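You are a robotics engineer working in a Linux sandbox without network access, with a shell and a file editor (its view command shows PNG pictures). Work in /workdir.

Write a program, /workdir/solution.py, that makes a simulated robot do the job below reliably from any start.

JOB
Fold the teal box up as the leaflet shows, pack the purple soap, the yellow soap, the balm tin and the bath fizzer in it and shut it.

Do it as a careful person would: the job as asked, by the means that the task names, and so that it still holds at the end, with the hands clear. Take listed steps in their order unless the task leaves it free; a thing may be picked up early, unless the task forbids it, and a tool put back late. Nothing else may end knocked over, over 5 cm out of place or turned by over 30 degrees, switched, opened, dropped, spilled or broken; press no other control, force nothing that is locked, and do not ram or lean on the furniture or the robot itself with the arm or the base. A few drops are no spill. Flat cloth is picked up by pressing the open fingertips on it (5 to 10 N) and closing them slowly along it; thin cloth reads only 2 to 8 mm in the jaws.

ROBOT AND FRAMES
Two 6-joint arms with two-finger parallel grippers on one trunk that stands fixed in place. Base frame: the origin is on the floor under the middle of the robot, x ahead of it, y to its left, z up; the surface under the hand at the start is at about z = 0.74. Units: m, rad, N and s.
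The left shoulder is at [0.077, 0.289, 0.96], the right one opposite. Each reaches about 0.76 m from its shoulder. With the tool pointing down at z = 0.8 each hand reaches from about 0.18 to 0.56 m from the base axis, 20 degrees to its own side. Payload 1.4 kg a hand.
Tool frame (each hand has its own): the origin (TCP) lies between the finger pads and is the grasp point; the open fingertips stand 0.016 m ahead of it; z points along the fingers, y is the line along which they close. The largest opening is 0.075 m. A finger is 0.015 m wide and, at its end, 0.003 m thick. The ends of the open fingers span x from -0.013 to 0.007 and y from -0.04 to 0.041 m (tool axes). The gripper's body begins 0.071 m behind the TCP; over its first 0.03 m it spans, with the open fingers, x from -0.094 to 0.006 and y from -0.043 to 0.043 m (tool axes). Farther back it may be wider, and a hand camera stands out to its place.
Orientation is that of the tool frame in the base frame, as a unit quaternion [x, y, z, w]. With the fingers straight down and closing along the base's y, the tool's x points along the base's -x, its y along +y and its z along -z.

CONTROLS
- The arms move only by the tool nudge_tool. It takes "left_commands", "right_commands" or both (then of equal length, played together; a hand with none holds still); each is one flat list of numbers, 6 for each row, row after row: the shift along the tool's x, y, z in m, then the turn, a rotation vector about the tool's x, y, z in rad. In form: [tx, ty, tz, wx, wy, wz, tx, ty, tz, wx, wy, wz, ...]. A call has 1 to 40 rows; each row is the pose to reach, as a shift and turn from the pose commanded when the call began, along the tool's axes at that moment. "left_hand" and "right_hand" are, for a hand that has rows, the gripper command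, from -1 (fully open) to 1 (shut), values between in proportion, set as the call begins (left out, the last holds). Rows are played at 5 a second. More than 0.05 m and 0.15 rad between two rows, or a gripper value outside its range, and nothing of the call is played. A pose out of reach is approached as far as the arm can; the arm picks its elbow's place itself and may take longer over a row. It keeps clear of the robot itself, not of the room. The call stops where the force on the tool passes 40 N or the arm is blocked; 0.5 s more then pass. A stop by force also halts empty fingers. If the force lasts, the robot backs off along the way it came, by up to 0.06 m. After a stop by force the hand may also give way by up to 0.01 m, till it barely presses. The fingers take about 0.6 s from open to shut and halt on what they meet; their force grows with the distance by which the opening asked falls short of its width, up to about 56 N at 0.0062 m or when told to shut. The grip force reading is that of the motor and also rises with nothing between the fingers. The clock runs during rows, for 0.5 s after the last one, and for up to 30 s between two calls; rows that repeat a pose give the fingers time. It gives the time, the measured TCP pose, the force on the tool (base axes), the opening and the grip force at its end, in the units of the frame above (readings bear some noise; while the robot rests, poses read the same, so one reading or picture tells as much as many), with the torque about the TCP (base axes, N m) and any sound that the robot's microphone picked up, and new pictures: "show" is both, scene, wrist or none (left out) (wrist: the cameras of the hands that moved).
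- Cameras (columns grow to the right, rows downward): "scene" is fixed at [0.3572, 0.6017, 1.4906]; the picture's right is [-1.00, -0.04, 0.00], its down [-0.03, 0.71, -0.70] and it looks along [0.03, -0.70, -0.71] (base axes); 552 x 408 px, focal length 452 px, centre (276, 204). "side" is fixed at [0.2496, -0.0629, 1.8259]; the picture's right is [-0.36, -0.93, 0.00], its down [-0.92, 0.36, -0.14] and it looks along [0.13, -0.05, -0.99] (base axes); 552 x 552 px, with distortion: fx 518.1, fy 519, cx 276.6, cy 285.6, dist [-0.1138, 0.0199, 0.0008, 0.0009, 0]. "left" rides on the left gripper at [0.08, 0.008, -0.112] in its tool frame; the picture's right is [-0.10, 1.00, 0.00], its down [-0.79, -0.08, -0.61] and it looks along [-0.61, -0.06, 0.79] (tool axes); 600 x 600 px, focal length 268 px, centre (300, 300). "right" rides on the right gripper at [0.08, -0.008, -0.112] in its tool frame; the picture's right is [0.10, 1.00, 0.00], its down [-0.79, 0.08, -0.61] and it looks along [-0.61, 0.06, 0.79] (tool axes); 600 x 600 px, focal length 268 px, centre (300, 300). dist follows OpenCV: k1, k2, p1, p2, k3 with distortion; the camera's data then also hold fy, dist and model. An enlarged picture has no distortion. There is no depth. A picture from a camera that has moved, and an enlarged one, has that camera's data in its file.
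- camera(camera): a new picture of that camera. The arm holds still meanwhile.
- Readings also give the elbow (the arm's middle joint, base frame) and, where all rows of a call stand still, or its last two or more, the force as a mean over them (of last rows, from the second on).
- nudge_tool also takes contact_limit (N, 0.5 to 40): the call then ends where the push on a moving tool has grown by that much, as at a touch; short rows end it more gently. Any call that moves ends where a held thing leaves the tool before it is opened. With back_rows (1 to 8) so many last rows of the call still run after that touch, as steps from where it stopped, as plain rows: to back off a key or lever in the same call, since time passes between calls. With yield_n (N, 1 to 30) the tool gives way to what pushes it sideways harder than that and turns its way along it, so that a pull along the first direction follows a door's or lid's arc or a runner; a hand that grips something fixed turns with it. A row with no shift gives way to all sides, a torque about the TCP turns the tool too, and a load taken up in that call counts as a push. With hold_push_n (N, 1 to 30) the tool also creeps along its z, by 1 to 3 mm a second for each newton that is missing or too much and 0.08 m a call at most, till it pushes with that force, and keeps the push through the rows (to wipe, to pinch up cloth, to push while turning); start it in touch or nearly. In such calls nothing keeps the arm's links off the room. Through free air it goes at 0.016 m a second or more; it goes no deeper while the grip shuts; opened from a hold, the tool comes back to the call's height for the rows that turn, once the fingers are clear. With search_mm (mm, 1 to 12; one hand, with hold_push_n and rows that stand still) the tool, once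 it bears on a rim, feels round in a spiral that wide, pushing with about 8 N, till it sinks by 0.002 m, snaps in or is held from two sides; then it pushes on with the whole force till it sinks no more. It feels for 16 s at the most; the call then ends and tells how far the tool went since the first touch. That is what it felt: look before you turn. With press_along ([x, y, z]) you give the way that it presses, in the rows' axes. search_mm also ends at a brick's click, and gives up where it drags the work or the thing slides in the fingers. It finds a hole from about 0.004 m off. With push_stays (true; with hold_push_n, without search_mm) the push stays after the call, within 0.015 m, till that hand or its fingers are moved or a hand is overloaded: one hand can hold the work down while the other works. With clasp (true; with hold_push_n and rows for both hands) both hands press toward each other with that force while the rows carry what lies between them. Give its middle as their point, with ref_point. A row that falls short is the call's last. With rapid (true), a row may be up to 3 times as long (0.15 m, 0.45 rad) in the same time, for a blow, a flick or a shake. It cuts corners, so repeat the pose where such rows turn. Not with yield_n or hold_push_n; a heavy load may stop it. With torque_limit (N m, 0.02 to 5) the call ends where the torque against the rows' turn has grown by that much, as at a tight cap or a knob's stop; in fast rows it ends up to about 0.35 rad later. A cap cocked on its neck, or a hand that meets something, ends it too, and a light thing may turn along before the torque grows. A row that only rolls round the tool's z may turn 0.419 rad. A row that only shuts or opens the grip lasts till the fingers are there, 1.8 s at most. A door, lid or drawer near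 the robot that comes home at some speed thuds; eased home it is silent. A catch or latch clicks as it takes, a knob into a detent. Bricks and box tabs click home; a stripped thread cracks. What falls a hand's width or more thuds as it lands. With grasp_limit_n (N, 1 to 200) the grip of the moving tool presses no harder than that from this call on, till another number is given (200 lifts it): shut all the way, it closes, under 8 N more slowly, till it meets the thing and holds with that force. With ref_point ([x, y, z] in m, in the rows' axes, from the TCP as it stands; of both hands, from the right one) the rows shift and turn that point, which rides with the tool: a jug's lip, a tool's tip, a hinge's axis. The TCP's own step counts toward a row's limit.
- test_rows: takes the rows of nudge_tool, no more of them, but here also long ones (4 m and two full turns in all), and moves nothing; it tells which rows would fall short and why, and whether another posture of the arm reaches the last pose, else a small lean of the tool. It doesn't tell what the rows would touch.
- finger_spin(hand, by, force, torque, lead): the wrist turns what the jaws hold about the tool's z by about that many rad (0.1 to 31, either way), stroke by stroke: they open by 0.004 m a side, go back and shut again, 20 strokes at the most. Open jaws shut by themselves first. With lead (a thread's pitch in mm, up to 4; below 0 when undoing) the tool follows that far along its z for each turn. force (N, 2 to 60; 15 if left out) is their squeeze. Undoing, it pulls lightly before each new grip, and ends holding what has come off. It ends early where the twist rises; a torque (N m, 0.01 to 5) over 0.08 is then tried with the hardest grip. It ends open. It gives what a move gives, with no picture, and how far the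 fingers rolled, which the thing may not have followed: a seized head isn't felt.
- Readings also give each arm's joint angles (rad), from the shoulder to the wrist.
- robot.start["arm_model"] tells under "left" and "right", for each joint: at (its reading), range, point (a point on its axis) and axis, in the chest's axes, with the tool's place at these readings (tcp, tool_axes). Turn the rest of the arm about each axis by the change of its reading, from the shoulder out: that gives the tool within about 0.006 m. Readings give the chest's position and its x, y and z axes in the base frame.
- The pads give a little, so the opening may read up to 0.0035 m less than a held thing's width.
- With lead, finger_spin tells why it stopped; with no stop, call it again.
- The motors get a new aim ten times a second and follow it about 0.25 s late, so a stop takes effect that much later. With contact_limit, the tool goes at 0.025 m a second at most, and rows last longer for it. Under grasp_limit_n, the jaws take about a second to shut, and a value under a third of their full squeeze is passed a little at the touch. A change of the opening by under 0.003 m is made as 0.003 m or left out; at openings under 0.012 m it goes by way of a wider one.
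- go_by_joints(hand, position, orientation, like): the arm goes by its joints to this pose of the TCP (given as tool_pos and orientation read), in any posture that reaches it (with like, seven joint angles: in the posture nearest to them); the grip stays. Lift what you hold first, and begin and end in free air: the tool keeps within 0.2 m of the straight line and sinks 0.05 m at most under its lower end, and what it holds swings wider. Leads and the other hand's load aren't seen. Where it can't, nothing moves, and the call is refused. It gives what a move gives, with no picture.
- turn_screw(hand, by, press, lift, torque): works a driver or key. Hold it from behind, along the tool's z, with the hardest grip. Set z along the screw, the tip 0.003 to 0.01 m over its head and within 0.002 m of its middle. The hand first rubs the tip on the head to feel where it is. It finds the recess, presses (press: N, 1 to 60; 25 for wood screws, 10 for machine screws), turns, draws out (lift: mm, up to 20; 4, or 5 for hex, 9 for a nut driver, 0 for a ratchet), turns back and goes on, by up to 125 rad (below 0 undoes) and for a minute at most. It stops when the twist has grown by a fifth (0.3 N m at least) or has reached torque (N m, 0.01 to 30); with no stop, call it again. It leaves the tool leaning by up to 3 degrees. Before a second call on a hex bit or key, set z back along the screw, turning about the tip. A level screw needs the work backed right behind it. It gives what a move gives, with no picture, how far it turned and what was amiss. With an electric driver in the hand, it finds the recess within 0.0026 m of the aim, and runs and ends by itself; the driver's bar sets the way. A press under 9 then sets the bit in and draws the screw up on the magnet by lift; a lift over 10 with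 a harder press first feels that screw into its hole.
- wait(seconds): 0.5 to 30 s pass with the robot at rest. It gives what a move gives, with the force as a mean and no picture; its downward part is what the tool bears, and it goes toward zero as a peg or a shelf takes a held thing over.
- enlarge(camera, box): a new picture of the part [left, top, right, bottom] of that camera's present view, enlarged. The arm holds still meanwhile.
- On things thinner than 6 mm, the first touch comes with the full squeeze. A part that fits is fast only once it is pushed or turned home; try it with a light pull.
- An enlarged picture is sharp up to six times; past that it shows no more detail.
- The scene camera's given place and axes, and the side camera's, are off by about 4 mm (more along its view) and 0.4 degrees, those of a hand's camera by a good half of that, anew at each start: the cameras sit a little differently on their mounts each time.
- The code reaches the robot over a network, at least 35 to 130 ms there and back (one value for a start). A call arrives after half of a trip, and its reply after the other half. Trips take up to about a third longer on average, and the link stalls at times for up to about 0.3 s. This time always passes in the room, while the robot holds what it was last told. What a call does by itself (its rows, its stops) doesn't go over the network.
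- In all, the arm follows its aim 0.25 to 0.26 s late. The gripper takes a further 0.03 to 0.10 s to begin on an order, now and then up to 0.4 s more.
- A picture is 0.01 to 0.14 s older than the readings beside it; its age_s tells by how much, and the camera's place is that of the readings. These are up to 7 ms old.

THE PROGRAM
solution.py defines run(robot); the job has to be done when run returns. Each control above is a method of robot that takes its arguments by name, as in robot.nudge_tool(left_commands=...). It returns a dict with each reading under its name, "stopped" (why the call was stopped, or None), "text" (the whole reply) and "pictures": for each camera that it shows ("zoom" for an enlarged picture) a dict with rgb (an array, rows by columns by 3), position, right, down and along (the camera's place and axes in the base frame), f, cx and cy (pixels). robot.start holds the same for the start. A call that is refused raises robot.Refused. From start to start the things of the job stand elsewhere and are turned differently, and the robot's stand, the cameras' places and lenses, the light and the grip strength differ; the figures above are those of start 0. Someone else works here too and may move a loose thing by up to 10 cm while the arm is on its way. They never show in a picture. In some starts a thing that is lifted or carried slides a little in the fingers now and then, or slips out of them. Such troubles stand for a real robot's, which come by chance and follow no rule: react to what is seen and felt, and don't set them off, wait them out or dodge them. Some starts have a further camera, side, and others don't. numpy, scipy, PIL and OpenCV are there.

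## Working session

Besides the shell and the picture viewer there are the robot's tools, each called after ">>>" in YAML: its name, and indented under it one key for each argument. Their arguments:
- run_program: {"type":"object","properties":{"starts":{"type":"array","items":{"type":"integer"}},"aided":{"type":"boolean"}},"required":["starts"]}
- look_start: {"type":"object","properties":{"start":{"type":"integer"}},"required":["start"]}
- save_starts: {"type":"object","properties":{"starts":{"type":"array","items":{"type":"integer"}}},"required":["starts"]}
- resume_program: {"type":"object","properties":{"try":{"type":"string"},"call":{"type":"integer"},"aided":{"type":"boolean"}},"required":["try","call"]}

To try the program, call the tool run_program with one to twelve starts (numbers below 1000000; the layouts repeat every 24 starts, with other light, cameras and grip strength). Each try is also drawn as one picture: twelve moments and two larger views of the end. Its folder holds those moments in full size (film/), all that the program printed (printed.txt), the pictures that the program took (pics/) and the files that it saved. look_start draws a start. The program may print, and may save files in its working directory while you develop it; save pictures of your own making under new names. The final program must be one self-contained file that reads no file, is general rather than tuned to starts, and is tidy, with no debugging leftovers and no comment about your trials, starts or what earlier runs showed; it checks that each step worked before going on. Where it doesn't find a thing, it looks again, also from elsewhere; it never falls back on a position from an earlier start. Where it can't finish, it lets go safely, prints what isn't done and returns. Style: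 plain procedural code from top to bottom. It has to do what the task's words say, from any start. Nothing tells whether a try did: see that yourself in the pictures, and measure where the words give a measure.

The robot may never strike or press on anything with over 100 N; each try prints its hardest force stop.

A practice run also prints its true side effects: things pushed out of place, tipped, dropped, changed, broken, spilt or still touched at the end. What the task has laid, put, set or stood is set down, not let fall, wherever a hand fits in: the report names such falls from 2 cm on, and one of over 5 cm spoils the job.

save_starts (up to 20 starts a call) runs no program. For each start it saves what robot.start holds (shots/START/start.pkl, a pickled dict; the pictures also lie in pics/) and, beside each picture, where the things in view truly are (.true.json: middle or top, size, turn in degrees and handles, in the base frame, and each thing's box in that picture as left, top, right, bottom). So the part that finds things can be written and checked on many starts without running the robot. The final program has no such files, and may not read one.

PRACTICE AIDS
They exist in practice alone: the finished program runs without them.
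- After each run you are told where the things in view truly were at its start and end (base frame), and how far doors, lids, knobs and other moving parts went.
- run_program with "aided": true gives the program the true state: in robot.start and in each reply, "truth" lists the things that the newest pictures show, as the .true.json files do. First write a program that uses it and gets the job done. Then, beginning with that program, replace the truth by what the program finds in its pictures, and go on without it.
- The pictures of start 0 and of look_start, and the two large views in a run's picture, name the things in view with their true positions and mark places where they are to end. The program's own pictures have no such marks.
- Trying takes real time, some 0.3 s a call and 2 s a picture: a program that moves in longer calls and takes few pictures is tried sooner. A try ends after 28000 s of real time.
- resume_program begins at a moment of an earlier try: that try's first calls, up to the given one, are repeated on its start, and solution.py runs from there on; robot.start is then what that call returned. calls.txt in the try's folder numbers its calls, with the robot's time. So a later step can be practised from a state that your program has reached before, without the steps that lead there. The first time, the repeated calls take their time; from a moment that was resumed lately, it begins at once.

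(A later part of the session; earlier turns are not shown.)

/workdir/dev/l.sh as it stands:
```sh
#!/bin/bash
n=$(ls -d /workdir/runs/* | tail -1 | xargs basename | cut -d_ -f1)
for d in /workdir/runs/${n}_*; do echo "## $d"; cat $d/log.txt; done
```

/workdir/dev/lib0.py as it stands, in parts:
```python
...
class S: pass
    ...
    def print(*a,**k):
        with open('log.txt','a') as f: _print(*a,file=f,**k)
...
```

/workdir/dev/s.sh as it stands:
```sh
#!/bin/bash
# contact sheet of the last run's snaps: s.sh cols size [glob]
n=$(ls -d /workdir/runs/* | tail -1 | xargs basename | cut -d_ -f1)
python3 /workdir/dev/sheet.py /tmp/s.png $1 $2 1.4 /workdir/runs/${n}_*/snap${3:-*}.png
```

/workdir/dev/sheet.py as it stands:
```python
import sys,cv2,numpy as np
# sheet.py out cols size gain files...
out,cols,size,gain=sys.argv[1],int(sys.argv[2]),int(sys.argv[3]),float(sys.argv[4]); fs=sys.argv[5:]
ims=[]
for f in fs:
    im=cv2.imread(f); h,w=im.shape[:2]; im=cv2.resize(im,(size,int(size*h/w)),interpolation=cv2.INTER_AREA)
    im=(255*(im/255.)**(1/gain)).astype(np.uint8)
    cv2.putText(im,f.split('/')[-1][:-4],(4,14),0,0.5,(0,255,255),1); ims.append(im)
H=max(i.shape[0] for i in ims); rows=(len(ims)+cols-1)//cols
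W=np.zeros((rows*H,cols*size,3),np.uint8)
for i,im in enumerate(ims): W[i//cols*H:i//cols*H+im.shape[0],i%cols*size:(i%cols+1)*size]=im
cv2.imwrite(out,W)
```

>>> resume_program:
  try: "029_start8"
  call: 175
  aided: true

```text
start 8: the program ran to its end; ended at 302 s after 28 calls; force stops 0; side effects: gift box is still touched; picture: runs/031_start8/film.png
truly, at the start (base frame, m): teal box middle [0.383, 0.05, 0.741], turned -90.0 degrees; purple soap middle [0.28, 0.381, 0.751], turned 131.0 degrees; teal box inside top [0.385, 0.05, 0.743], turned -90.0 degrees; yellow soap middle [0.314, -0.124, 0.751], turned 79.0 degrees; balm tin middle [0.337, 0.262, 0.75], turned 87.0 degrees; bath fizzer middle [0.252, -0.205, 0.752], turned 98.0 degrees; teal box right front ear middle [0.283, -0.063, 0.741], turned to -0.0 degrees (shut 90.0, open 0.0); teal box right side middle [0.383, -0.063, 0.741], turned to 0.0 degrees (shut 90.0, open 0.0); teal box left front ear middle [0.283, 0.163, 0.741], turned to -0.0 degrees (shut 90.0, open 0.0); teal box left side middle [0.383, 0.163, 0.741], turned to 0.0 degrees (shut 90.0, open 0.0); teal box front wall middle [0.285, 0.05, 0.741], turned to -0.0 degrees (shut 90.0, open 0.0); teal box wall top middle [0.26, 0.05, 0.741], turned to -0.0 degrees (shut 90.0, open 0.0); teal box inner wall middle [0.236, 0.05, 0.741], turned to 0.0 degrees (shut 90.0, open 0.0); teal box right back ear middle [0.481, -0.063, 0.741], turned to 0.0 degrees (shut 90.0, open 0.0); teal box left back ear middle [0.481, 0.163, 0.741], turned to 0.0 degrees (shut 90.0, open 0.0); teal box back wall middle [0.482, 0.05, 0.741], turned to -0.0 degrees (shut 90.0, open 0.0)
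truly, at the end (base frame, m): teal box middle [0.353, 0.02, 0.741], turned -1.0 degrees; purple soap middle [0.28, 0.381, 0.751], turned 131.0 degrees; teal box inside top [0.353, 0.022, 0.743], turned -1.0 degrees; yellow soap middle [0.347, -0.168, 0.751], turned 0.0 degrees; balm tin middle [0.216, 0.264, 0.75], turned -39.0 degrees; bath fizzer middle [0.252, -0.205, 0.752], turned 98.0 degrees; teal box wall top middle [0.35, -0.102, 0.751], turned to 0.1 degrees (shut 90.0, open 0.0); teal box front wall middle [0.351, -0.078, 0.746], turned to 11.7 degrees (shut 90.0, open 0.0); teal box back wall middle [0.356, 0.118, 0.741], turned to 0.0 degrees (shut 90.0, open 0.0); teal box left back ear middle [0.284, 0.097, 0.767], turned to 85.2 degrees (shut 90.0, open 0.0); teal box inner wall middle [0.349, -0.126, 0.756], turned to -0.0 degrees (shut 90.0, open 0.0); teal box left front ear middle [0.282, -0.059, 0.767], turned to 74.2 degrees (shut 90.0, open 0.0); teal box right front ear middle [0.422, -0.061, 0.769], turned to 77.7 degrees (shut 90.0, open 0.0); teal box left side middle [0.258, 0.022, 0.763], turned to 80.2 degrees (shut 90.0, open 0.0); teal box right back ear middle [0.428, 0.093, 0.768], turned to 86.8 degrees (shut 90.0, open 0.0); teal box right side middle [0.45, 0.017, 0.762], turned to 75.5 degrees (shut 90.0, open 0.0)
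truly, parts that move: teal box right front ear turns from 90 (shut) to 0 (open) degrees: -0 at the start, -0 to 78.1 on the way, 77.7 at the end; teal box right side turns from 90 (shut) to 0 (open) degrees: 0 at the start, 0 to 75.7 on the way, 75.5 at the end; teal box left front ear turns from 90 (shut) to 0 (open) degrees: -0 at the start, -0 to 74.4 on the way, 74.2 at the end; teal box left side turns from 90 (shut) to 0 (open) degrees: 0 at the start, 0 to 83.2 on the way, 80.2 at the end; teal box front wall turns from 90 (shut) to 0 (open) degrees: -0 at the start, -0 to 31.2 on the way, 11.7 at the end; teal box wall top turns from 90 (shut) to 0 (open) degrees: -0 at the start, -0 to 0.2 on the way, 0.1 at the end; teal box inner wall turns from 90 (shut) to 0 (open) degrees: 0 at the start, 0 to 0 on the way, -0 at the end; teal box right back ear turns from 90 (shut) to 0 (open) degrees: 0 at the start, 0 to 86.9 on the way, 86.8 at the end
```

```bash
cd /workdir; dev/l.sh | cut -c1-300; dev/s.sh 5 290
```

```text
## /workdir/runs/031_start8
278 10 fw=8.1 wt=0.1 [-1.2 -0.8  3.8] [ -0.8   0.1 -16.8]
280 20 fw=18.1 wt=0.2 [-1.1 -1.6  4.1] [ -0.9   0.1 -17. ]
281 28 fw=24.8 wt=0.2 [-1.2 -2.5  4.3] [ -0.9   0.1 -17. ]
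282 36 fw=31.1 wt=0.2 [-1.2 -3.5  4. ] [ -0.9   0.2 -17.1]
292 front 11.535 [0.3541 0.0163 1.5646] fw=11.7
292 == checkpoint front call 196
300 under fw=11.7 wt=0.1 iw=-0.0 [0.0828 0.0196]
302 lifted fw=11.7 wt=0.1 iw=-0.0 [0.0225 0.0411]
302 Traceback (most recent call last):
  File "solution.py", line 941, in run
    try: main(robot)
         ~~~~^^^^^^^
  File "solution.py", line 958, in main
    crease_top()
    ~~~~~~~~~~^^
  File "solution.py", line 864, in crease_top
    if S.robot.truth['front wall']['now'] < 20: raise Failed('no')
                                                ^^^^^^^^^^^^^^^^^^
<run_path>.Failed: no
```

```bash
cd /workdir; python3 - <<'EOF'
import json,glob
for s in range(12):
    t={}
    for f in glob.glob(f'shots/{s}/pics/*.true.json'):
        for th in json.load(open(f))['things']: t[th['name']]=th
    print(s,' '.join(f"{n.split()[0][:3]}({t[n]['centre'][0]:.2f},{t[n]['centre'][1]:+.2f},{t[n]['yaw']:.0f})" for n in ('teal box','purple soap','balm tin','yellow soap','bath fizzer') if n in t), [n for n in t if 'teal' not in n and n not in('purple soap','balm tin','yellow soap','bath fizzer')])
EOF
python3 dev/sheet.py /tmp/s.png 4 360 1.0 shots/{1,2,4,6}/pics/000_left.png shots/{1,2,4,6}/pics/000_right.png
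```

```text
0 tea(0.39,+0.01,-111) pur(0.43,+0.18,137) bal(0.24,+0.23,130) yel(0.25,-0.27,-175) bat(0.49,-0.27,159) []
1 tea(0.42,+0.08,-86) pur(0.52,+0.27,9) bal(0.34,+0.29,-80) yel(0.41,-0.38,153) bat(0.62,-0.14,-24) []
2 tea(0.34,+0.04,-92) pur(0.29,+0.37,-171) bal(0.49,+0.25,-131) yel(0.24,-0.25,-47) bat(0.36,-0.21,-140) []
3 tea(0.39,+0.05,-48) pur(0.44,+0.32,-97) bal(0.27,+0.35,-93) yel(0.38,-0.25,100) bat(0.50,-0.26,-157) []
4 tea(0.46,-0.06,-102) pur(0.37,+0.29,32) bal(0.61,+0.09,100) yel(0.52,-0.26,-139) bat(0.49,-0.42,87) []
5 tea(0.31,+0.04,-113) pur(0.26,+0.31,-16) bal(0.51,+0.14,39) yel(0.24,-0.38,60) bat(0.23,-0.25,128) []
6 tea(0.44,-0.01,-96) pur(0.41,+0.21,-13) bal(0.59,+0.20,30) yel(0.42,-0.25,-63) bat(0.31,-0.25,74) []
7 tea(0.34,-0.02,-121) pur(0.29,+0.19,-87) bal(0.44,+0.22,-100) yel(0.47,-0.31,113) bat(0.37,-0.28,64) []
8 tea(0.38,+0.05,-90) pur(0.28,+0.38,131) bal(0.34,+0.26,87) yel(0.31,-0.12,79) bat(0.25,-0.20,98) []
9 tea(0.34,+0.03,-99) pur(0.29,+0.33,-101) bal(0.31,+0.23,-78) yel(0.37,-0.21,-84) bat(0.49,-0.16,17) []
10 tea(0.43,+0.08,-94) pur(0.53,+0.32,-108) bal(0.38,+0.33,-15) yel(0.51,-0.26,133) bat(0.49,-0.11,73) []
11 tea(0.41,+0.03,-126) pur(0.37,+0.39,-16) bal(0.33,+0.27,-158) yel(0.26,-0.21,79) bat(0.43,-0.18,-51) []
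```

View /tmp/s.png

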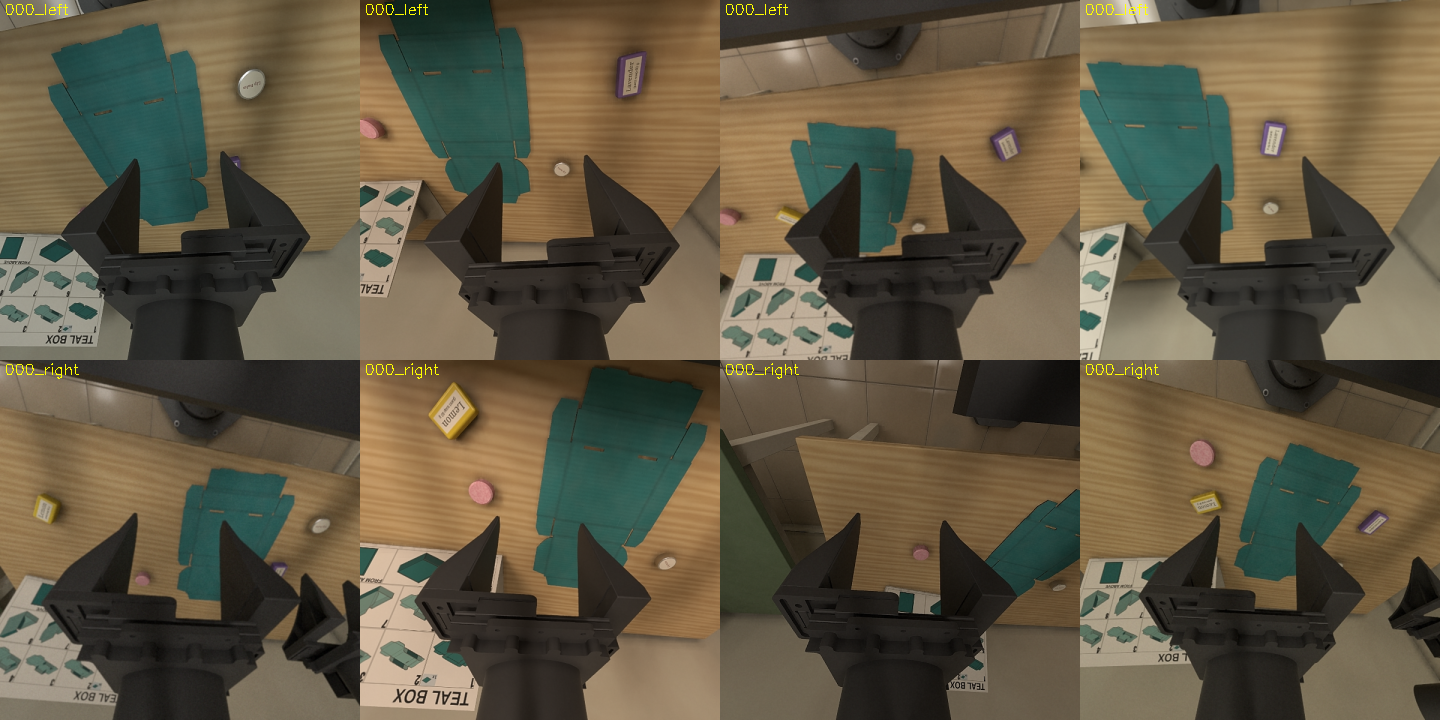

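```bash
cd /workdir; ls; ls src dev; wc -l src/*; cat src/a_arm.py
```

```text
__pycache__
dev
pics
runs
shots
solution.py
src
start0
dev:
b.sh
cal.pkl
e1.py
e10.py
e2.py
e3.py
e4.py
e5.py
e6.py
e7.py
e8.py
e9.py
harness.py
l.sh
lib0.py
m.sh
main.py
s.sh
sheet.py
t1.py
t2.py
t3.py
t4.py
t5.py
t6.py
t7.py
t8.py
vis0.py

src:
a_arm.py
b_see.py
c_fold.py
  249 src/a_arm.py
  300 src/b_see.py
  344 src/c_fold.py
  893 total
"""Fold the teal mailer box as its leaflet shows, pack the four things in it and shut it."""
from types import SimpleNamespace

import cv2
import numpy as np
from scipy.spatial.transform import Rotation

S = SimpleNamespace()  # what is known of the robot, the box and the things to pack
HANDS = ('left', 'right')
SIGN = {'left': 1, 'right': -1}
OTHER = {'left': 'right', 'right': 'left'}
TABLE = 0.74


class Failed(Exception):
    """A step could not be done."""


# ---------------------------------------------------------------- poses

def pose(R, p):
    M = np.eye(4)
    M[:3, :3], M[:3, 3] = R, p
    return M


def turn(v):
    return Rotation.from_rotvec(v).as_matrix()


def rotvec(R):
    return Rotation.from_matrix(R).as_rotvec()


def Rx(deg):
    return turn([np.radians(deg), 0, 0])


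def Ry(deg):
    return turn([0, np.radians(deg), 0])


def Rz(deg):
    return turn([0, 0, np.radians(deg)])


def apply(M, p):
    return np.asarray(p, float) @ M[:3, :3].T + M[:3, 3]


def between(A, B, t):
    R = A[:3, :3] @ turn(t * rotvec(A[:3, :3].T @ B[:3, :3]))
    return pose(R, A[:3, 3] + t * (B[:3, 3] - A[:3, 3]))


def shifted(M, d):
    return pose(M[:3, :3], M[:3, 3] + d)


def cos_sin(deg):
    return np.cos(np.radians(deg)), np.sin(np.radians(deg))


DOWN = np.diag([-1.0, 1.0, -1.0])
TIP = np.array([0.0, 0.0, 0.016])  # between the fingertips, in the tool frame


# ---------------------------------------------------------------- arms

UPPER, FORE, BEND, WRIST = 0.264, 0.25224, 0.24017, 0.074
FLANGE = np.array([0.044, 0.0, 0.1663])
JOINT_LOW = np.array([-2.57, -1.52, BEND + 0.15, -1.52, 0.05, -2.045])
JOINT_HIGH = np.array([3.0, 2.04, 3.04, 1.52, 3.09, 2.045])
STIFFNESS = np.array([75.0, 75.0, 75.0, 11.0, 11.0, 10.0])  # N m / rad
DRAG = np.radians([0.33, 0.70, 0.62, 0.45, 0.38, 0.52])  # how far friction leaves a joint behind its aim
PLAY = np.radians([0.18, 0.05, 0.0, 0.08, 0.08, 0.09])  # how far a link stays behind its motor


def fk(h, q):
    s = SIGN[h]
    A = turn([0, 0, -s * q[0]])
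    angles = np.array([q[1], q[1] + q[2] - BEND, q[1] + q[2] + q[3]])
    links = np.array([UPPER, FORE, WRIST])
    R = A @ turn([0, angles[2], 0]) @ turn([-s * (q[4] - np.pi / 2), 0, 0]) @ turn([0, 0, -s * q[5]])
    return pose(R, A @ [0.02 + links @ np.sin(angles), 0, links @ np.cos(angles)] + [0.06, 0.3 * s, 0.96] + R @ FLANGE)


def ik(h, M):
    s = SIGN[h]
    p = apply(M, -FLANGE) - [0.06, 0.3 * s, 0.96]
    yaw = np.arctan2(p[1], p[0])
    R = turn([0, 0, -yaw]) @ M[:3, :3]
    pitch = np.arctan2(R[0, 2], R[2, 2]) % (2 * np.pi)
    lean = np.arcsin(np.clip(R[1, 2], -1, 1))
    u, w = np.hypot(p[0], p[1]) - 0.02 - WRIST * np.sin(pitch), p[2] - WRIST * np.cos(pitch)
    elbow = np.arccos(np.clip((u * u + w * w - UPPER ** 2 - FORE ** 2) / (2 * UPPER * FORE), -1, 1))
    shoulder = np.arctan2(u, w) - np.arctan2(FORE * np.sin(elbow), UPPER + FORE * np.cos(elbow))
    x = (turn([0, pitch, 0]) @ turn([-lean, 0, 0])).T @ R[:, 0]
    return np.array([-s * yaw, shoulder, elbow + BEND, pitch - shoulder - elbow - BEND,
                     np.pi / 2 + s * lean, -s * np.arctan2(x[1], x[0])])


def reach_margin(h, M):
    """Degrees left to the nearest joint limit or to the stretched arm."""
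    q = ik(h, M)
    return np.degrees(min((q - JOINT_LOW).min(), (JOINT_HIGH - q).min()))


def jacobian(h, q, point):
    here = apply(fk(h, q), point)
    return np.array([(apply(fk(h, q + d), point) - here) / 1e-5 for d in 1e-5 * np.eye(6)]).T


def reading(h):
    return pose(Rotation.from_quat(S.reply[h + '_orientation']).as_matrix(), S.reply[h + '_tool_pos'])


def link_joints(h):
    return ik(h, reading(h)) - PLAY * S.way[h]


def true_pose(h, q, calibration):
    return shifted(fk(h, q + calibration[:6]), calibration[6:9])


def where(h):
    return true_pose(h, link_joints(h), S.calibration[h])


def joints_for(h, M):
    return ik(h, shifted(M, -S.calibration[h][6:9])) - S.calibration[h][:6]


def aimed(h):
    return true_pose(h, S.aim[h], S.calibration[h])


def pressing(h, M, force, point=TIP):
    """The pose to aim at so that the soft arm, held up at M, presses with this force."""
    q = ik(h, M)
    return fk(h, q + jacobian(h, q, point).T @ np.asarray(force, float) / STIFFNESS)


def felt(h, point=TIP):
    """The force that the hand exerts, from how far the joints are from their aim."""
    q = link_joints(h)
    weight = 1 / np.array([0.5, 1, 1, 0.12, 0.12, 0.1])
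    torque = STIFFNESS * (S.aim[h] - q)
    return np.linalg.lstsq(jacobian(h, q, point).T * weight[:, None], torque * weight, rcond=None)[0]


def take_stock(h):
    """Take the arm's commanded pose to be the measured one."""
    S.command[h] = reading(h)
    S.aim[h] = ik(h, S.command[h])
    S.way[h] = np.zeros(6)


def begin(robot):
    S.robot, S.reply, S.sounds = robot, robot.start, []
    S.command, S.aim, S.way, S.adrift = {}, {}, {}, set()
    S.calibration = {h: np.zeros(15) for h in HANDS}
    for h in HANDS:
        take_stock(h)


def note(reply):
    S.reply = reply
    S.sounds += [line for line in reply['text'].lower().split('\n') if 'click' in line]


def row_count(A, B, step):
    d = np.linalg.inv(A) @ B
    return max(1, int(np.ceil(max(np.linalg.norm(d[:3, 3]), 0.33 * np.linalg.norm(rotvec(d[:3, :3]))) / step - 1e-6)))


def play_rows(rows, gap, options):
    """Play rows of joint angles, leading each joint by its friction."""
    commands = [{h: S.command[h] for h in rows}]
    for row in zip(*rows.values()):
        last, goal = commands[-1], {}
        for h, q in zip(rows, row):
            S.way[h] = np.clip(S.way[h] + np.clip(3 * (q - S.aim[h]) / DRAG, -1, 1), -1, 1)
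            S.aim[h] = q
            goal[h] = fk(h, np.clip(q + S.way[h] * (DRAG + PLAY), JOINT_LOW, JOINT_HIGH))
        count = max(row_count(last[h], goal[h], 0.047) for h in rows)
        commands += [{h: between(last[h], goal[h], (i + 1) / count) for h in rows} for i in range(count)]
    for first in range(1, len(commands), 40):
        call = {h + '_hand': float(np.clip(1 - 2 * gap[h] / 0.075, -1, 1)) for h in gap}
        for h in rows:
            steps = [np.linalg.inv(S.command[h]) @ row[h] for row in commands[first:first + 40]]
            call[h + '_commands'] = [float(x) for M in steps for x in (*M[:3, 3], *rotvec(M[:3, :3]))]
            S.command[h] = S.command[h] @ steps[-1]
        note(S.robot.nudge_tool(**call, **options))
        if S.reply['stopped'] or 'out of reach' in S.reply['text']:
            for h in rows:
                take_stock(h)
                S.adrift.add(h)
            raise Failed('a move was cut short')


def move(paths, gap=None, step=0.033, by_joints=False, linger=0, **options):
    """Take the hands through their poses together, at `step` metres a row; `gap` sets the jaws."""
    gap = gap or {}
    paths = {h: p if isinstance(p, list) else [p] for h, p in paths.items()}
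    paths.update({h: [aimed(h)] for h in gap if h not in paths})
    rows = {h: [] for h in paths}
    last = {h: aimed(h) for h in paths}
    for i in range(max(len(p) for p in paths.values())):
        goal = {h: p[min(i, len(p) - 1)] for h, p in paths.items()}
        count = max(row_count(last[h], goal[h], step) for h in paths)
        for h in paths:
            a, b = joints_for(h, last[h]), joints_for(h, goal[h])
            for t in np.arange(1, count + 1) / count:
                rows[h].append(a + t * (b - a) if by_joints else joints_for(h, between(last[h], goal[h], t)))
        last = goal
    play_rows({h: r + r[-1:] * linger for h, r in rows.items()}, gap, options)


def settle(goals, within=0.0015):
    """Bring hands that are in free air right to their poses."""
    for _ in range(2):
        off = [h for h, M in goals.items() if np.linalg.norm(apply(where(h), TIP) - apply(M, TIP)) > within]
        if not off:
            return
        rows = {}
        for h in off:
            error = joints_for(h, goals[h]) - link_joints(h)
            rows[h] = [S.aim[h] + np.where(error * S.way[h] > 0, error, 0.5 * error)] * 2
        play_rows(rows, {}, {})


def find_command(h):
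    """After a move was cut short: come to the same aim from both sides; the mean pose is the commanded one."""
    q, seen = S.aim[h], []
    for side in (1, -1):
        play_rows({h: [q + side * 0.02, q + side * 0.04, q + side * 0.02, q, q]}, {}, {})
        seen.append(np.linalg.inv(fk(h, q)) @ fk(h, link_joints(h)))
    S.command[h] = fk(h, q) @ between(*seen, 0.5) @ np.linalg.inv(fk(h, q)) @ S.command[h]
    S.aim[h] = ik(h, fk(h, q) @ between(*seen, 0.5))
    S.adrift.discard(h)


def pause(seconds):
    note(S.robot.wait(seconds=seconds))


def jaws(h):
    return S.reply[h + '_grip_width']
```

```bash
cd /workdir; cat src/b_see.py
```

```text
# ---------------------------------------------------------------- the box as a model
# Box frame: origin in the middle of the base, on the card's middle plane; x toward the lid, y to the left.

HALF = 0.00135  # half the card's thickness


def mirrored(points):
    return points + [(x, -y) for x, y in points[::-1]]


def panel(parent, point, axis, corners):
    """A panel of the flat blank (given in mm) with points along the edges of both its faces."""
    p = np.array(corners) / 1000
    if np.sum(p[:, 0] * np.roll(p[:, 1], -1) - p[:, 1] * np.roll(p[:, 0], -1)) < 0:
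        p = p[::-1]
    rim, along = [], []
    for a, b in zip(p, np.roll(p, -1, 0)):
        length = np.linalg.norm(b - a)
        count = max(1, round(length / 0.005))
        for z in (HALF, -HALF):
            rim += [[*(a + (b - a) * (i + 0.5) / count), z] for i in range(count)]
            along += [[*((b - a) / length), 0]] * count
    grid = np.mgrid[-0.17:0.3:0.014, -0.133:0.135:0.014].reshape(2, -1).T
    face = [[*g, 0] for g in grid if cv2.pointPolygonTest(np.float32(p * 1000), tuple(g * 1000), False) > 0]
    return SimpleNamespace(parent=parent, point=np.array([*point, 0]) / 1000, axis=np.array([*axis, 0.0]),
                           corners=p, rim=np.array(rim), along=np.array(along), face=np.array(face).reshape(-1, 3))


def blank():
    panels = {
        'base': panel(None, (0, 0), (1, 0), mirrored([(-76.5, 91.5), (76.5, 91.5)])),
        'front': panel('base', (-76.5, 0), (0, 1), mirrored([(-119.5, 92.5), (-76.5, 92.5)])),
        'top': panel('front', (-119.5, 0), (0, 1), mirrored([(-126.5, 92.5), (-119.5, 92.5)])),
        'inner': panel('top', (-126.5, 0), (0, 1), mirrored(
            [(-167.5, 33), (-170.3, 33), (-170.3, 67), (-167.5, 67), (-167.5, 85.5), (-126.5, 88.5)])),
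        'back': panel('base', (76.5, 0), (0, -1), mirrored([(76.5, 91.5), (120.5, 91.5)])),
        'lid': panel('back', (120.5, 0), (0, -1), mirrored([(120.5, 88), (263.5, 88)])),
        'tuck': panel('lid', (263.5, 0), (0, -1), mirrored([(263.5, 82), (298.6, 70.5)]))}
    wall = [(-74.4, 91.5), (74.4, 91.5), (74.4, 134.4), (-74.4, 134.4)]
    ear = [(73.3, 95), (124, 95), (124, 123), (105, 132.8), (73.3, 132.8)]
    wing = [(126.5, 88), (127.5, 94), (132, 101), (142.5, 109), (164, 122), (243.6, 122), (257, 88)]
    for h, s in SIGN.items():
        panels[h + ' side'] = panel('base', (0, 91.5 * s), (s, 0), [(x, s * y) for x, y in wall])
        panels[h + ' front ear'] = panel(h + ' side', (-73.3, 0), (0, 1), [(-x, s * y) for x, y in ear])
        panels[h + ' back ear'] = panel(h + ' side', (73.3, 0), (0, -1), [(x, s * y) for x, y in ear])
        panels[h + ' wing'] = panel('lid', (0, 88 * s), (s, 0), [(x, s * y) for x, y in wing])
    return panels


PANELS = blank()


def box_frame(place=None):
    x, y, yaw = S.place if place is None else place
    return pose(turn([0, 0, yaw]), [x, y, TABLE + HALF])


def panel_poses(place, folds):
    poses = {'base': box_frame(place)}
    for name, p in PANELS.items():
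        if p.parent:
            R = turn(p.axis * np.radians(folds.get(name, 0)))
            poses[name] = poses[p.parent] @ pose(R, p.point - R @ p.point)
    return poses


# ---------------------------------------------------------------- pictures

def make_view(h, picture):
    """A hand camera's picture, colour-balanced on the card and sorted into card, background and the rest."""
    rgb = cv2.GaussianBlur(picture['rgb'].astype(np.float32), (0, 0), 0.7)
    total = rgb.sum(2) + 12
    card = ((rgb[..., 1] - rgb[..., 0]) / total > 0.12) & ((rgb[..., 2] - rgb[..., 0]) / total > 0.08)
    if h not in S.balance and card.sum() > 3000:
        S.balance[h] = np.float32([40, 80, 74] / np.median(rgb[card], 0))
    rgb *= S.balance.get(h, 1)
    red, green, blue = cv2.split(rgb)
    total = red + green + blue + 12
    teal = np.minimum(green - red, 1.3 * (blue - red)) / total
    clear = (teal < 0.03) & ((((red - blue) / total > 0.125) & (total > 100)) | (total > 260))
    given = pose(np.c_[picture['right'], picture['down'], picture['along']], picture['position'])
    return SimpleNamespace(hand=h, rgb=rgb, red=red, teal=teal, clear=np.float32(clear),
                           vote=np.float32(teal > 0.1) - clear, f=picture['f'],
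                           centre=np.array([picture['cx'], picture['cy']]), q=link_joints(h),
                           mount=np.linalg.inv(reading(h)) @ given, error=np.zeros(6))


def take_views(hands=HANDS):
    return [make_view(h, S.robot.camera(camera=h)['pictures'][h]) for h in hands]


def camera_pose(view, calibration=None):
    c = S.calibration[view.hand] if calibration is None else calibration
    return nudged(true_pose(view.hand, view.q, c) @ pose(turn(c[12:]), c[9:12]) @ view.mount, view.error)


def nudged(C, e):
    return pose(turn(e[3:]) @ C[:3, :3], C[:3, 3] + e[:3])


def project(view, C, points):
    d = (points - C[:3, 3]) @ C[:3, :3]
    return d[..., :2] / np.maximum(d[..., 2:], 0.001) * view.f + view.centre


def lookup(image, uv):
    u, v = np.float32(uv[..., 0] - 0.5), np.float32(uv[..., 1] - 0.5)
    return cv2.remap(image, u, v, cv2.INTER_LINEAR, borderMode=cv2.BORDER_CONSTANT)


def in_front(corners, near=0.02):
    """The part of a polygon, in camera axes, that lies in front of the camera."""
    if corners[:, 2].min() >= near:
        return corners
    kept = []
    for a, b in zip(corners, np.roll(corners, -1, 0)):
        if a[2] >= near:
            kept.append(a)
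        if (a[2] >= near) != (b[2] >= near):
            kept.append(a + (b - a) * (near - a[2]) / (b[2] - a[2]))
    return np.array(kept)


def silhouette(view, C, poses):
    mask = np.zeros(view.red.shape, np.uint8)
    inverse = np.linalg.inv(C)
    for name, M in poses.items():
        A = inverse @ M
        for z in (HALF, -HALF):
            d = in_front(PANELS[name].corners @ A[:3, :2].T + z * A[:3, 2] + A[:3, 3])
            if len(d) > 2:
                uv = d[:, :2] / d[:, 2:] * view.f + view.centre - 0.5
                cv2.fillPoly(mask, [np.int32(np.round(uv * 16))], 1, shift=4)
    return mask


def find_edges(view, C, poses, reach):
    """For points on the model's outline: their panel, their place on it, the edge seen near by, its normal."""
    names = list(poses)
    which = np.concatenate([[i] * len(PANELS[n].rim) for i, n in enumerate(names)])
    local = np.concatenate([PANELS[n].rim for n in names])
    points = np.concatenate([apply(poses[n], PANELS[n].rim) for n in names])
    twins = np.concatenate([apply(poses[n], PANELS[n].rim * [1, 1, -1]) for n in names])
    along = np.concatenate([PANELS[n].along @ poses[n][:3, :3].T for n in names])
    uv = project(view, C, points)
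    t = project(view, C, points + 0.001 * along) - uv
    normal = np.c_[t[:, 1], -t[:, 0]] / (np.linalg.norm(t, axis=1, keepdims=True) + 1e-12)
    mask = silhouette(view, C, poses)
    size = np.array(mask.shape[::-1])

    def covered(distance):
        q = np.clip(uv + distance * normal, 0, size - 1).astype(int)
        return mask[q[:, 1], q[:, 0]] > 0

    normal[covered(2) & ~covered(-2)] *= -1
    keep = covered(-2) & ~covered(2) & ~covered(5) & ~covered(8) & (uv > 4).all(1) & (uv < size - 4).all(1)
    keep &= ((points - C[:3, 3]) @ C[:3, 2] > 0.03) & (((project(view, C, twins) - uv) * normal).sum(1) <= 0)
    which, local, uv, normal = which[keep], local[keep], uv[keep], normal[keep]
    if not keep.any():
        return which, local, uv, normal
    s = np.arange(-reach - 9, reach + 5)
    line = uv[:, None] + s[None, :, None] * normal[:, None]
    teal, clear, red = (lookup(image, line) for image in (view.teal, view.clear, view.red))
    k = np.arange(9, len(s) - 4)
    good = (np.max([teal[:, k - d] for d in (2, 3, 5, 7, 9)], 0) > 0.1) & (clear[:, k - 3] < 0.5)
    good &= (clear[:, k + 3] > 0.5) & (clear[:, k + 4] > 0.5)
    rise = np.pad(red[:, 2:] - red[:, :-2], ((0, 0), (1, 1)))
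    score = good * rise[:, k] * np.exp(-0.5 * (s[k] / (reach + 1)) ** 2)
    row, best = np.arange(len(uv)), k[score.argmax(1)]
    a, b, c = rise[row, best - 1], rise[row, best], rise[row, best + 1]
    offset = s[best] + np.clip(0.5 * (a - c) / np.minimum(a - 2 * b + c, -1e-3), -1, 1)
    found = score.max(1) > 5
    return which[found], local[found], (uv + offset[:, None] * normal)[found], normal[found]


def pose_stack(state, hinges):
    folds = {**S.folds, **dict(zip(hinges, np.degrees(state[3:])))}
    return panel_poses(state[:3], folds)


def fit(views, hinges=(), spread=(0.01, 0.01, 0.06), calibrate=None, reaches=(20, 14, 9, 6, 4, 3)):
    """Fit the box's place, the given hinges and, if a prior is given, the arms' calibration to the outline."""
    n = 3 + len(hinges)
    x = np.concatenate([S.place, np.radians([S.folds[k] for k in hinges]), *S.calibration.values(),
                        np.zeros(6 * len(views))])
    sigma = np.concatenate([spread, np.full(len(hinges), 0.15), *[calibrate or [1e-7] * 15] * 2,
                            ([0.0012] * 3 + [0.004] * 3) * len(views)])
    start = x.copy()
    for view in views:
        view.error = np.zeros(6)
    for reach in reaches:
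        poses = pose_stack(x[:n], hinges)
        edges = [find_edges(view, camera_pose(view), poses, reach) for view in views]
        for _ in range(2):
            stacks = [np.array(list(pose_stack(x[:n] + d, hinges).values())) for d in [0, *1e-5 * np.eye(n)]]
            H, g = np.diag(sigma ** -2.0), (x - start) / sigma ** 2
            for i, (view, (which, local, uv, normal)) in enumerate(zip(views, edges)):
                C = camera_pose(view)
                points = [np.einsum('nij,nj->ni', A[which, :3, :3], local) + A[which, :3, 3] for A in stacks]
                cameras = [nudged(C, d) for d in 1e-5 * np.eye(6)]
                columns = [*range(n), *range(n + 30 + 6 * i, n + 36 + 6 * i)]
                if calibrate:
                    cameras += [camera_pose(view, S.calibration[view.hand] + d) for d in 1e-5 * np.eye(15)]
                    columns += list(n + 15 * HANDS.index(view.hand) + np.arange(15))
                seen = [project(view, C, p) for p in points] + [project(view, D, points[0]) for D in cameras]
                misses = ((np.array(seen) - uv) * normal).sum(2)
                J, scale = (misses[1:] - misses[0]).T / 1e-5, max(0.7, reach / 4)
                weight = 1 / (scale ** 2 + misses[0] ** 2)
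                H[np.ix_(columns, columns)] += J.T @ (J * weight[:, None])
                g[columns] += J.T @ (weight * misses[0])
                view.matches = int(np.sum(np.abs(misses[0]) < 1))
            x = x - np.linalg.solve(H, g)
            S.calibration = {h: x[n + 15 * i:n + 15 * i + 15] for i, h in enumerate(HANDS)}
            for i, view in enumerate(views):
                view.error = x[n + 30 + 6 * i:n + 36 + 6 * i]
    S.place = x[:3]
    S.folds.update(zip(hinges, np.degrees(x[3:n])))


def agreement(views):
    """The share of the model's silhouette, as far as it isn't hidden, in which card is seen."""
    poses = panel_poses(S.place, S.folds)
    votes = np.concatenate([v.vote[silhouette(v, camera_pose(v), poses) > 0] for v in views])
    return np.sum(votes > 0) / (np.sum(votes != 0) + 1)


def search_place(views, reach, swing):
    """Coarse search for the box's place round the one last known."""
    poses = panel_poses((0, 0, 0), S.folds)
    points = np.concatenate([apply(poses[n], PANELS[n].face) for n in PANELS])
    for step in (0.02, 0.006):
        shifts = np.mgrid[-reach:reach + 1e-6:step, -reach:reach + 1e-6:step].reshape(2, -1).T + S.place[:2]
        best = []
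        for yaw in S.place[2] + np.arange(-swing, swing + 1e-6, 5 * step):
            trial = points @ turn([0, 0, yaw]).T + np.c_[shifts, np.zeros(len(shifts))][:, None]
            score = sum(lookup(v.vote, project(v, camera_pose(v), trial)).sum(1) for v in views)
            best.append((score.max(), *shifts[score.argmax()], yaw))
        S.place = np.array(max(best)[1:])
        reach, swing = 0.024, 0.12


def search_folds(views, hinges):
    """Coarse search for the angles of these hinges, leaning to the expected ones."""
    expected = dict(S.folds)
    cameras = [camera_pose(v) for v in views]

    def score(name, angle):
        poses = panel_poses(S.place, {**S.folds, name: angle})
        seen = sum(np.sum(v.vote[silhouette(v, C, poses) > 0]) for v, C in zip(views, cameras))
        return seen - 1.5 * abs(angle - expected[name])

    for name in list(hinges) * min(2, len(hinges)):
        S.folds[name] = max([expected[name], *range(0, 121, 6)], key=lambda angle: score(name, angle))


def locate(views, hinges=()):
    """Update the box's place and these hinges from the views; False if the model doesn't match them."""
    place, folds = S.place, dict(S.folds)
    for reach, swing in ((0, 0), (0.06, 0.3), (0.16, 0.8)):
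        S.place, S.folds = place, dict(folds)
        if reach:
            search_place(views, reach, swing)
        fit(views, reaches=(20, 14, 9))
        search_folds(views, hinges)
        fit(views, hinges, reaches=(14, 9, 6, 4, 3))
        if agreement(views) > 0.96 and sum(v.matches for v in views) > 60:
            return True
    S.place, S.folds = place, folds
    return False


def mount_error(views):
    """How far the camera is from its given place on the hand, judged by where it shows the open fingertips."""
    view = views[0]
    finger = np.mean([v.vote != 0 for v in views], 0) < 0.4
    tips = []
    for u, v in project(view, view.mount, np.array([[0.006, 0.039, 0.016], [0.006, -0.039, 0.016]])).astype(int):
        rows, columns = np.nonzero(finger[v - 12:v + 25, u - 15:u + 15])
        if len(rows) < 60:
            return np.zeros(3)
        tips.append([u - 14.5 + np.average(columns, weights=np.clip(rows[30] + 1 - rows, 0, None)),
                     v - 11.5 + rows[:30].mean()])
    rays = np.c_[(tips - view.centre) / view.f, [1, 1]] @ view.mount[:3, :3].T
    rays /= rays[:, 2:]
    seen = view.mount[:3, 3] + rays.mean(0) * 0.078 / (rays[0, 1] - rays[1, 1])
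    return np.clip([0.0046, -0.0002, 0.0113] - seen, -0.007, 0.007)


def calibrate(views):
    """Find the flat blank and, with it as the target, each arm's joint, base and camera errors."""
    S.place, S.folds = np.array([0.4, 0.0, 0.0]), {name: 0.0 for name in PANELS}
    S.calibration = {h: np.zeros(15) for h in HANDS}
    for h in HANDS:
        S.calibration[h][9:12] = mount_error([v for v in views if v.hand == h])
    search_place(views[:4], 0.2, 1.2)
    prior = [0.03] * 6 + [0.006] * 3 + [0.001] * 3 + [0.004] * 3
    fit(views, spread=(0.03, 0.03, 0.2), calibrate=prior, reaches=(45, 35, 25, 18, 12, 8, 5, 4, 3))
    return all(agreement([v]) > 0.9 for v in views) and np.median([v.matches for v in views]) > 60
```

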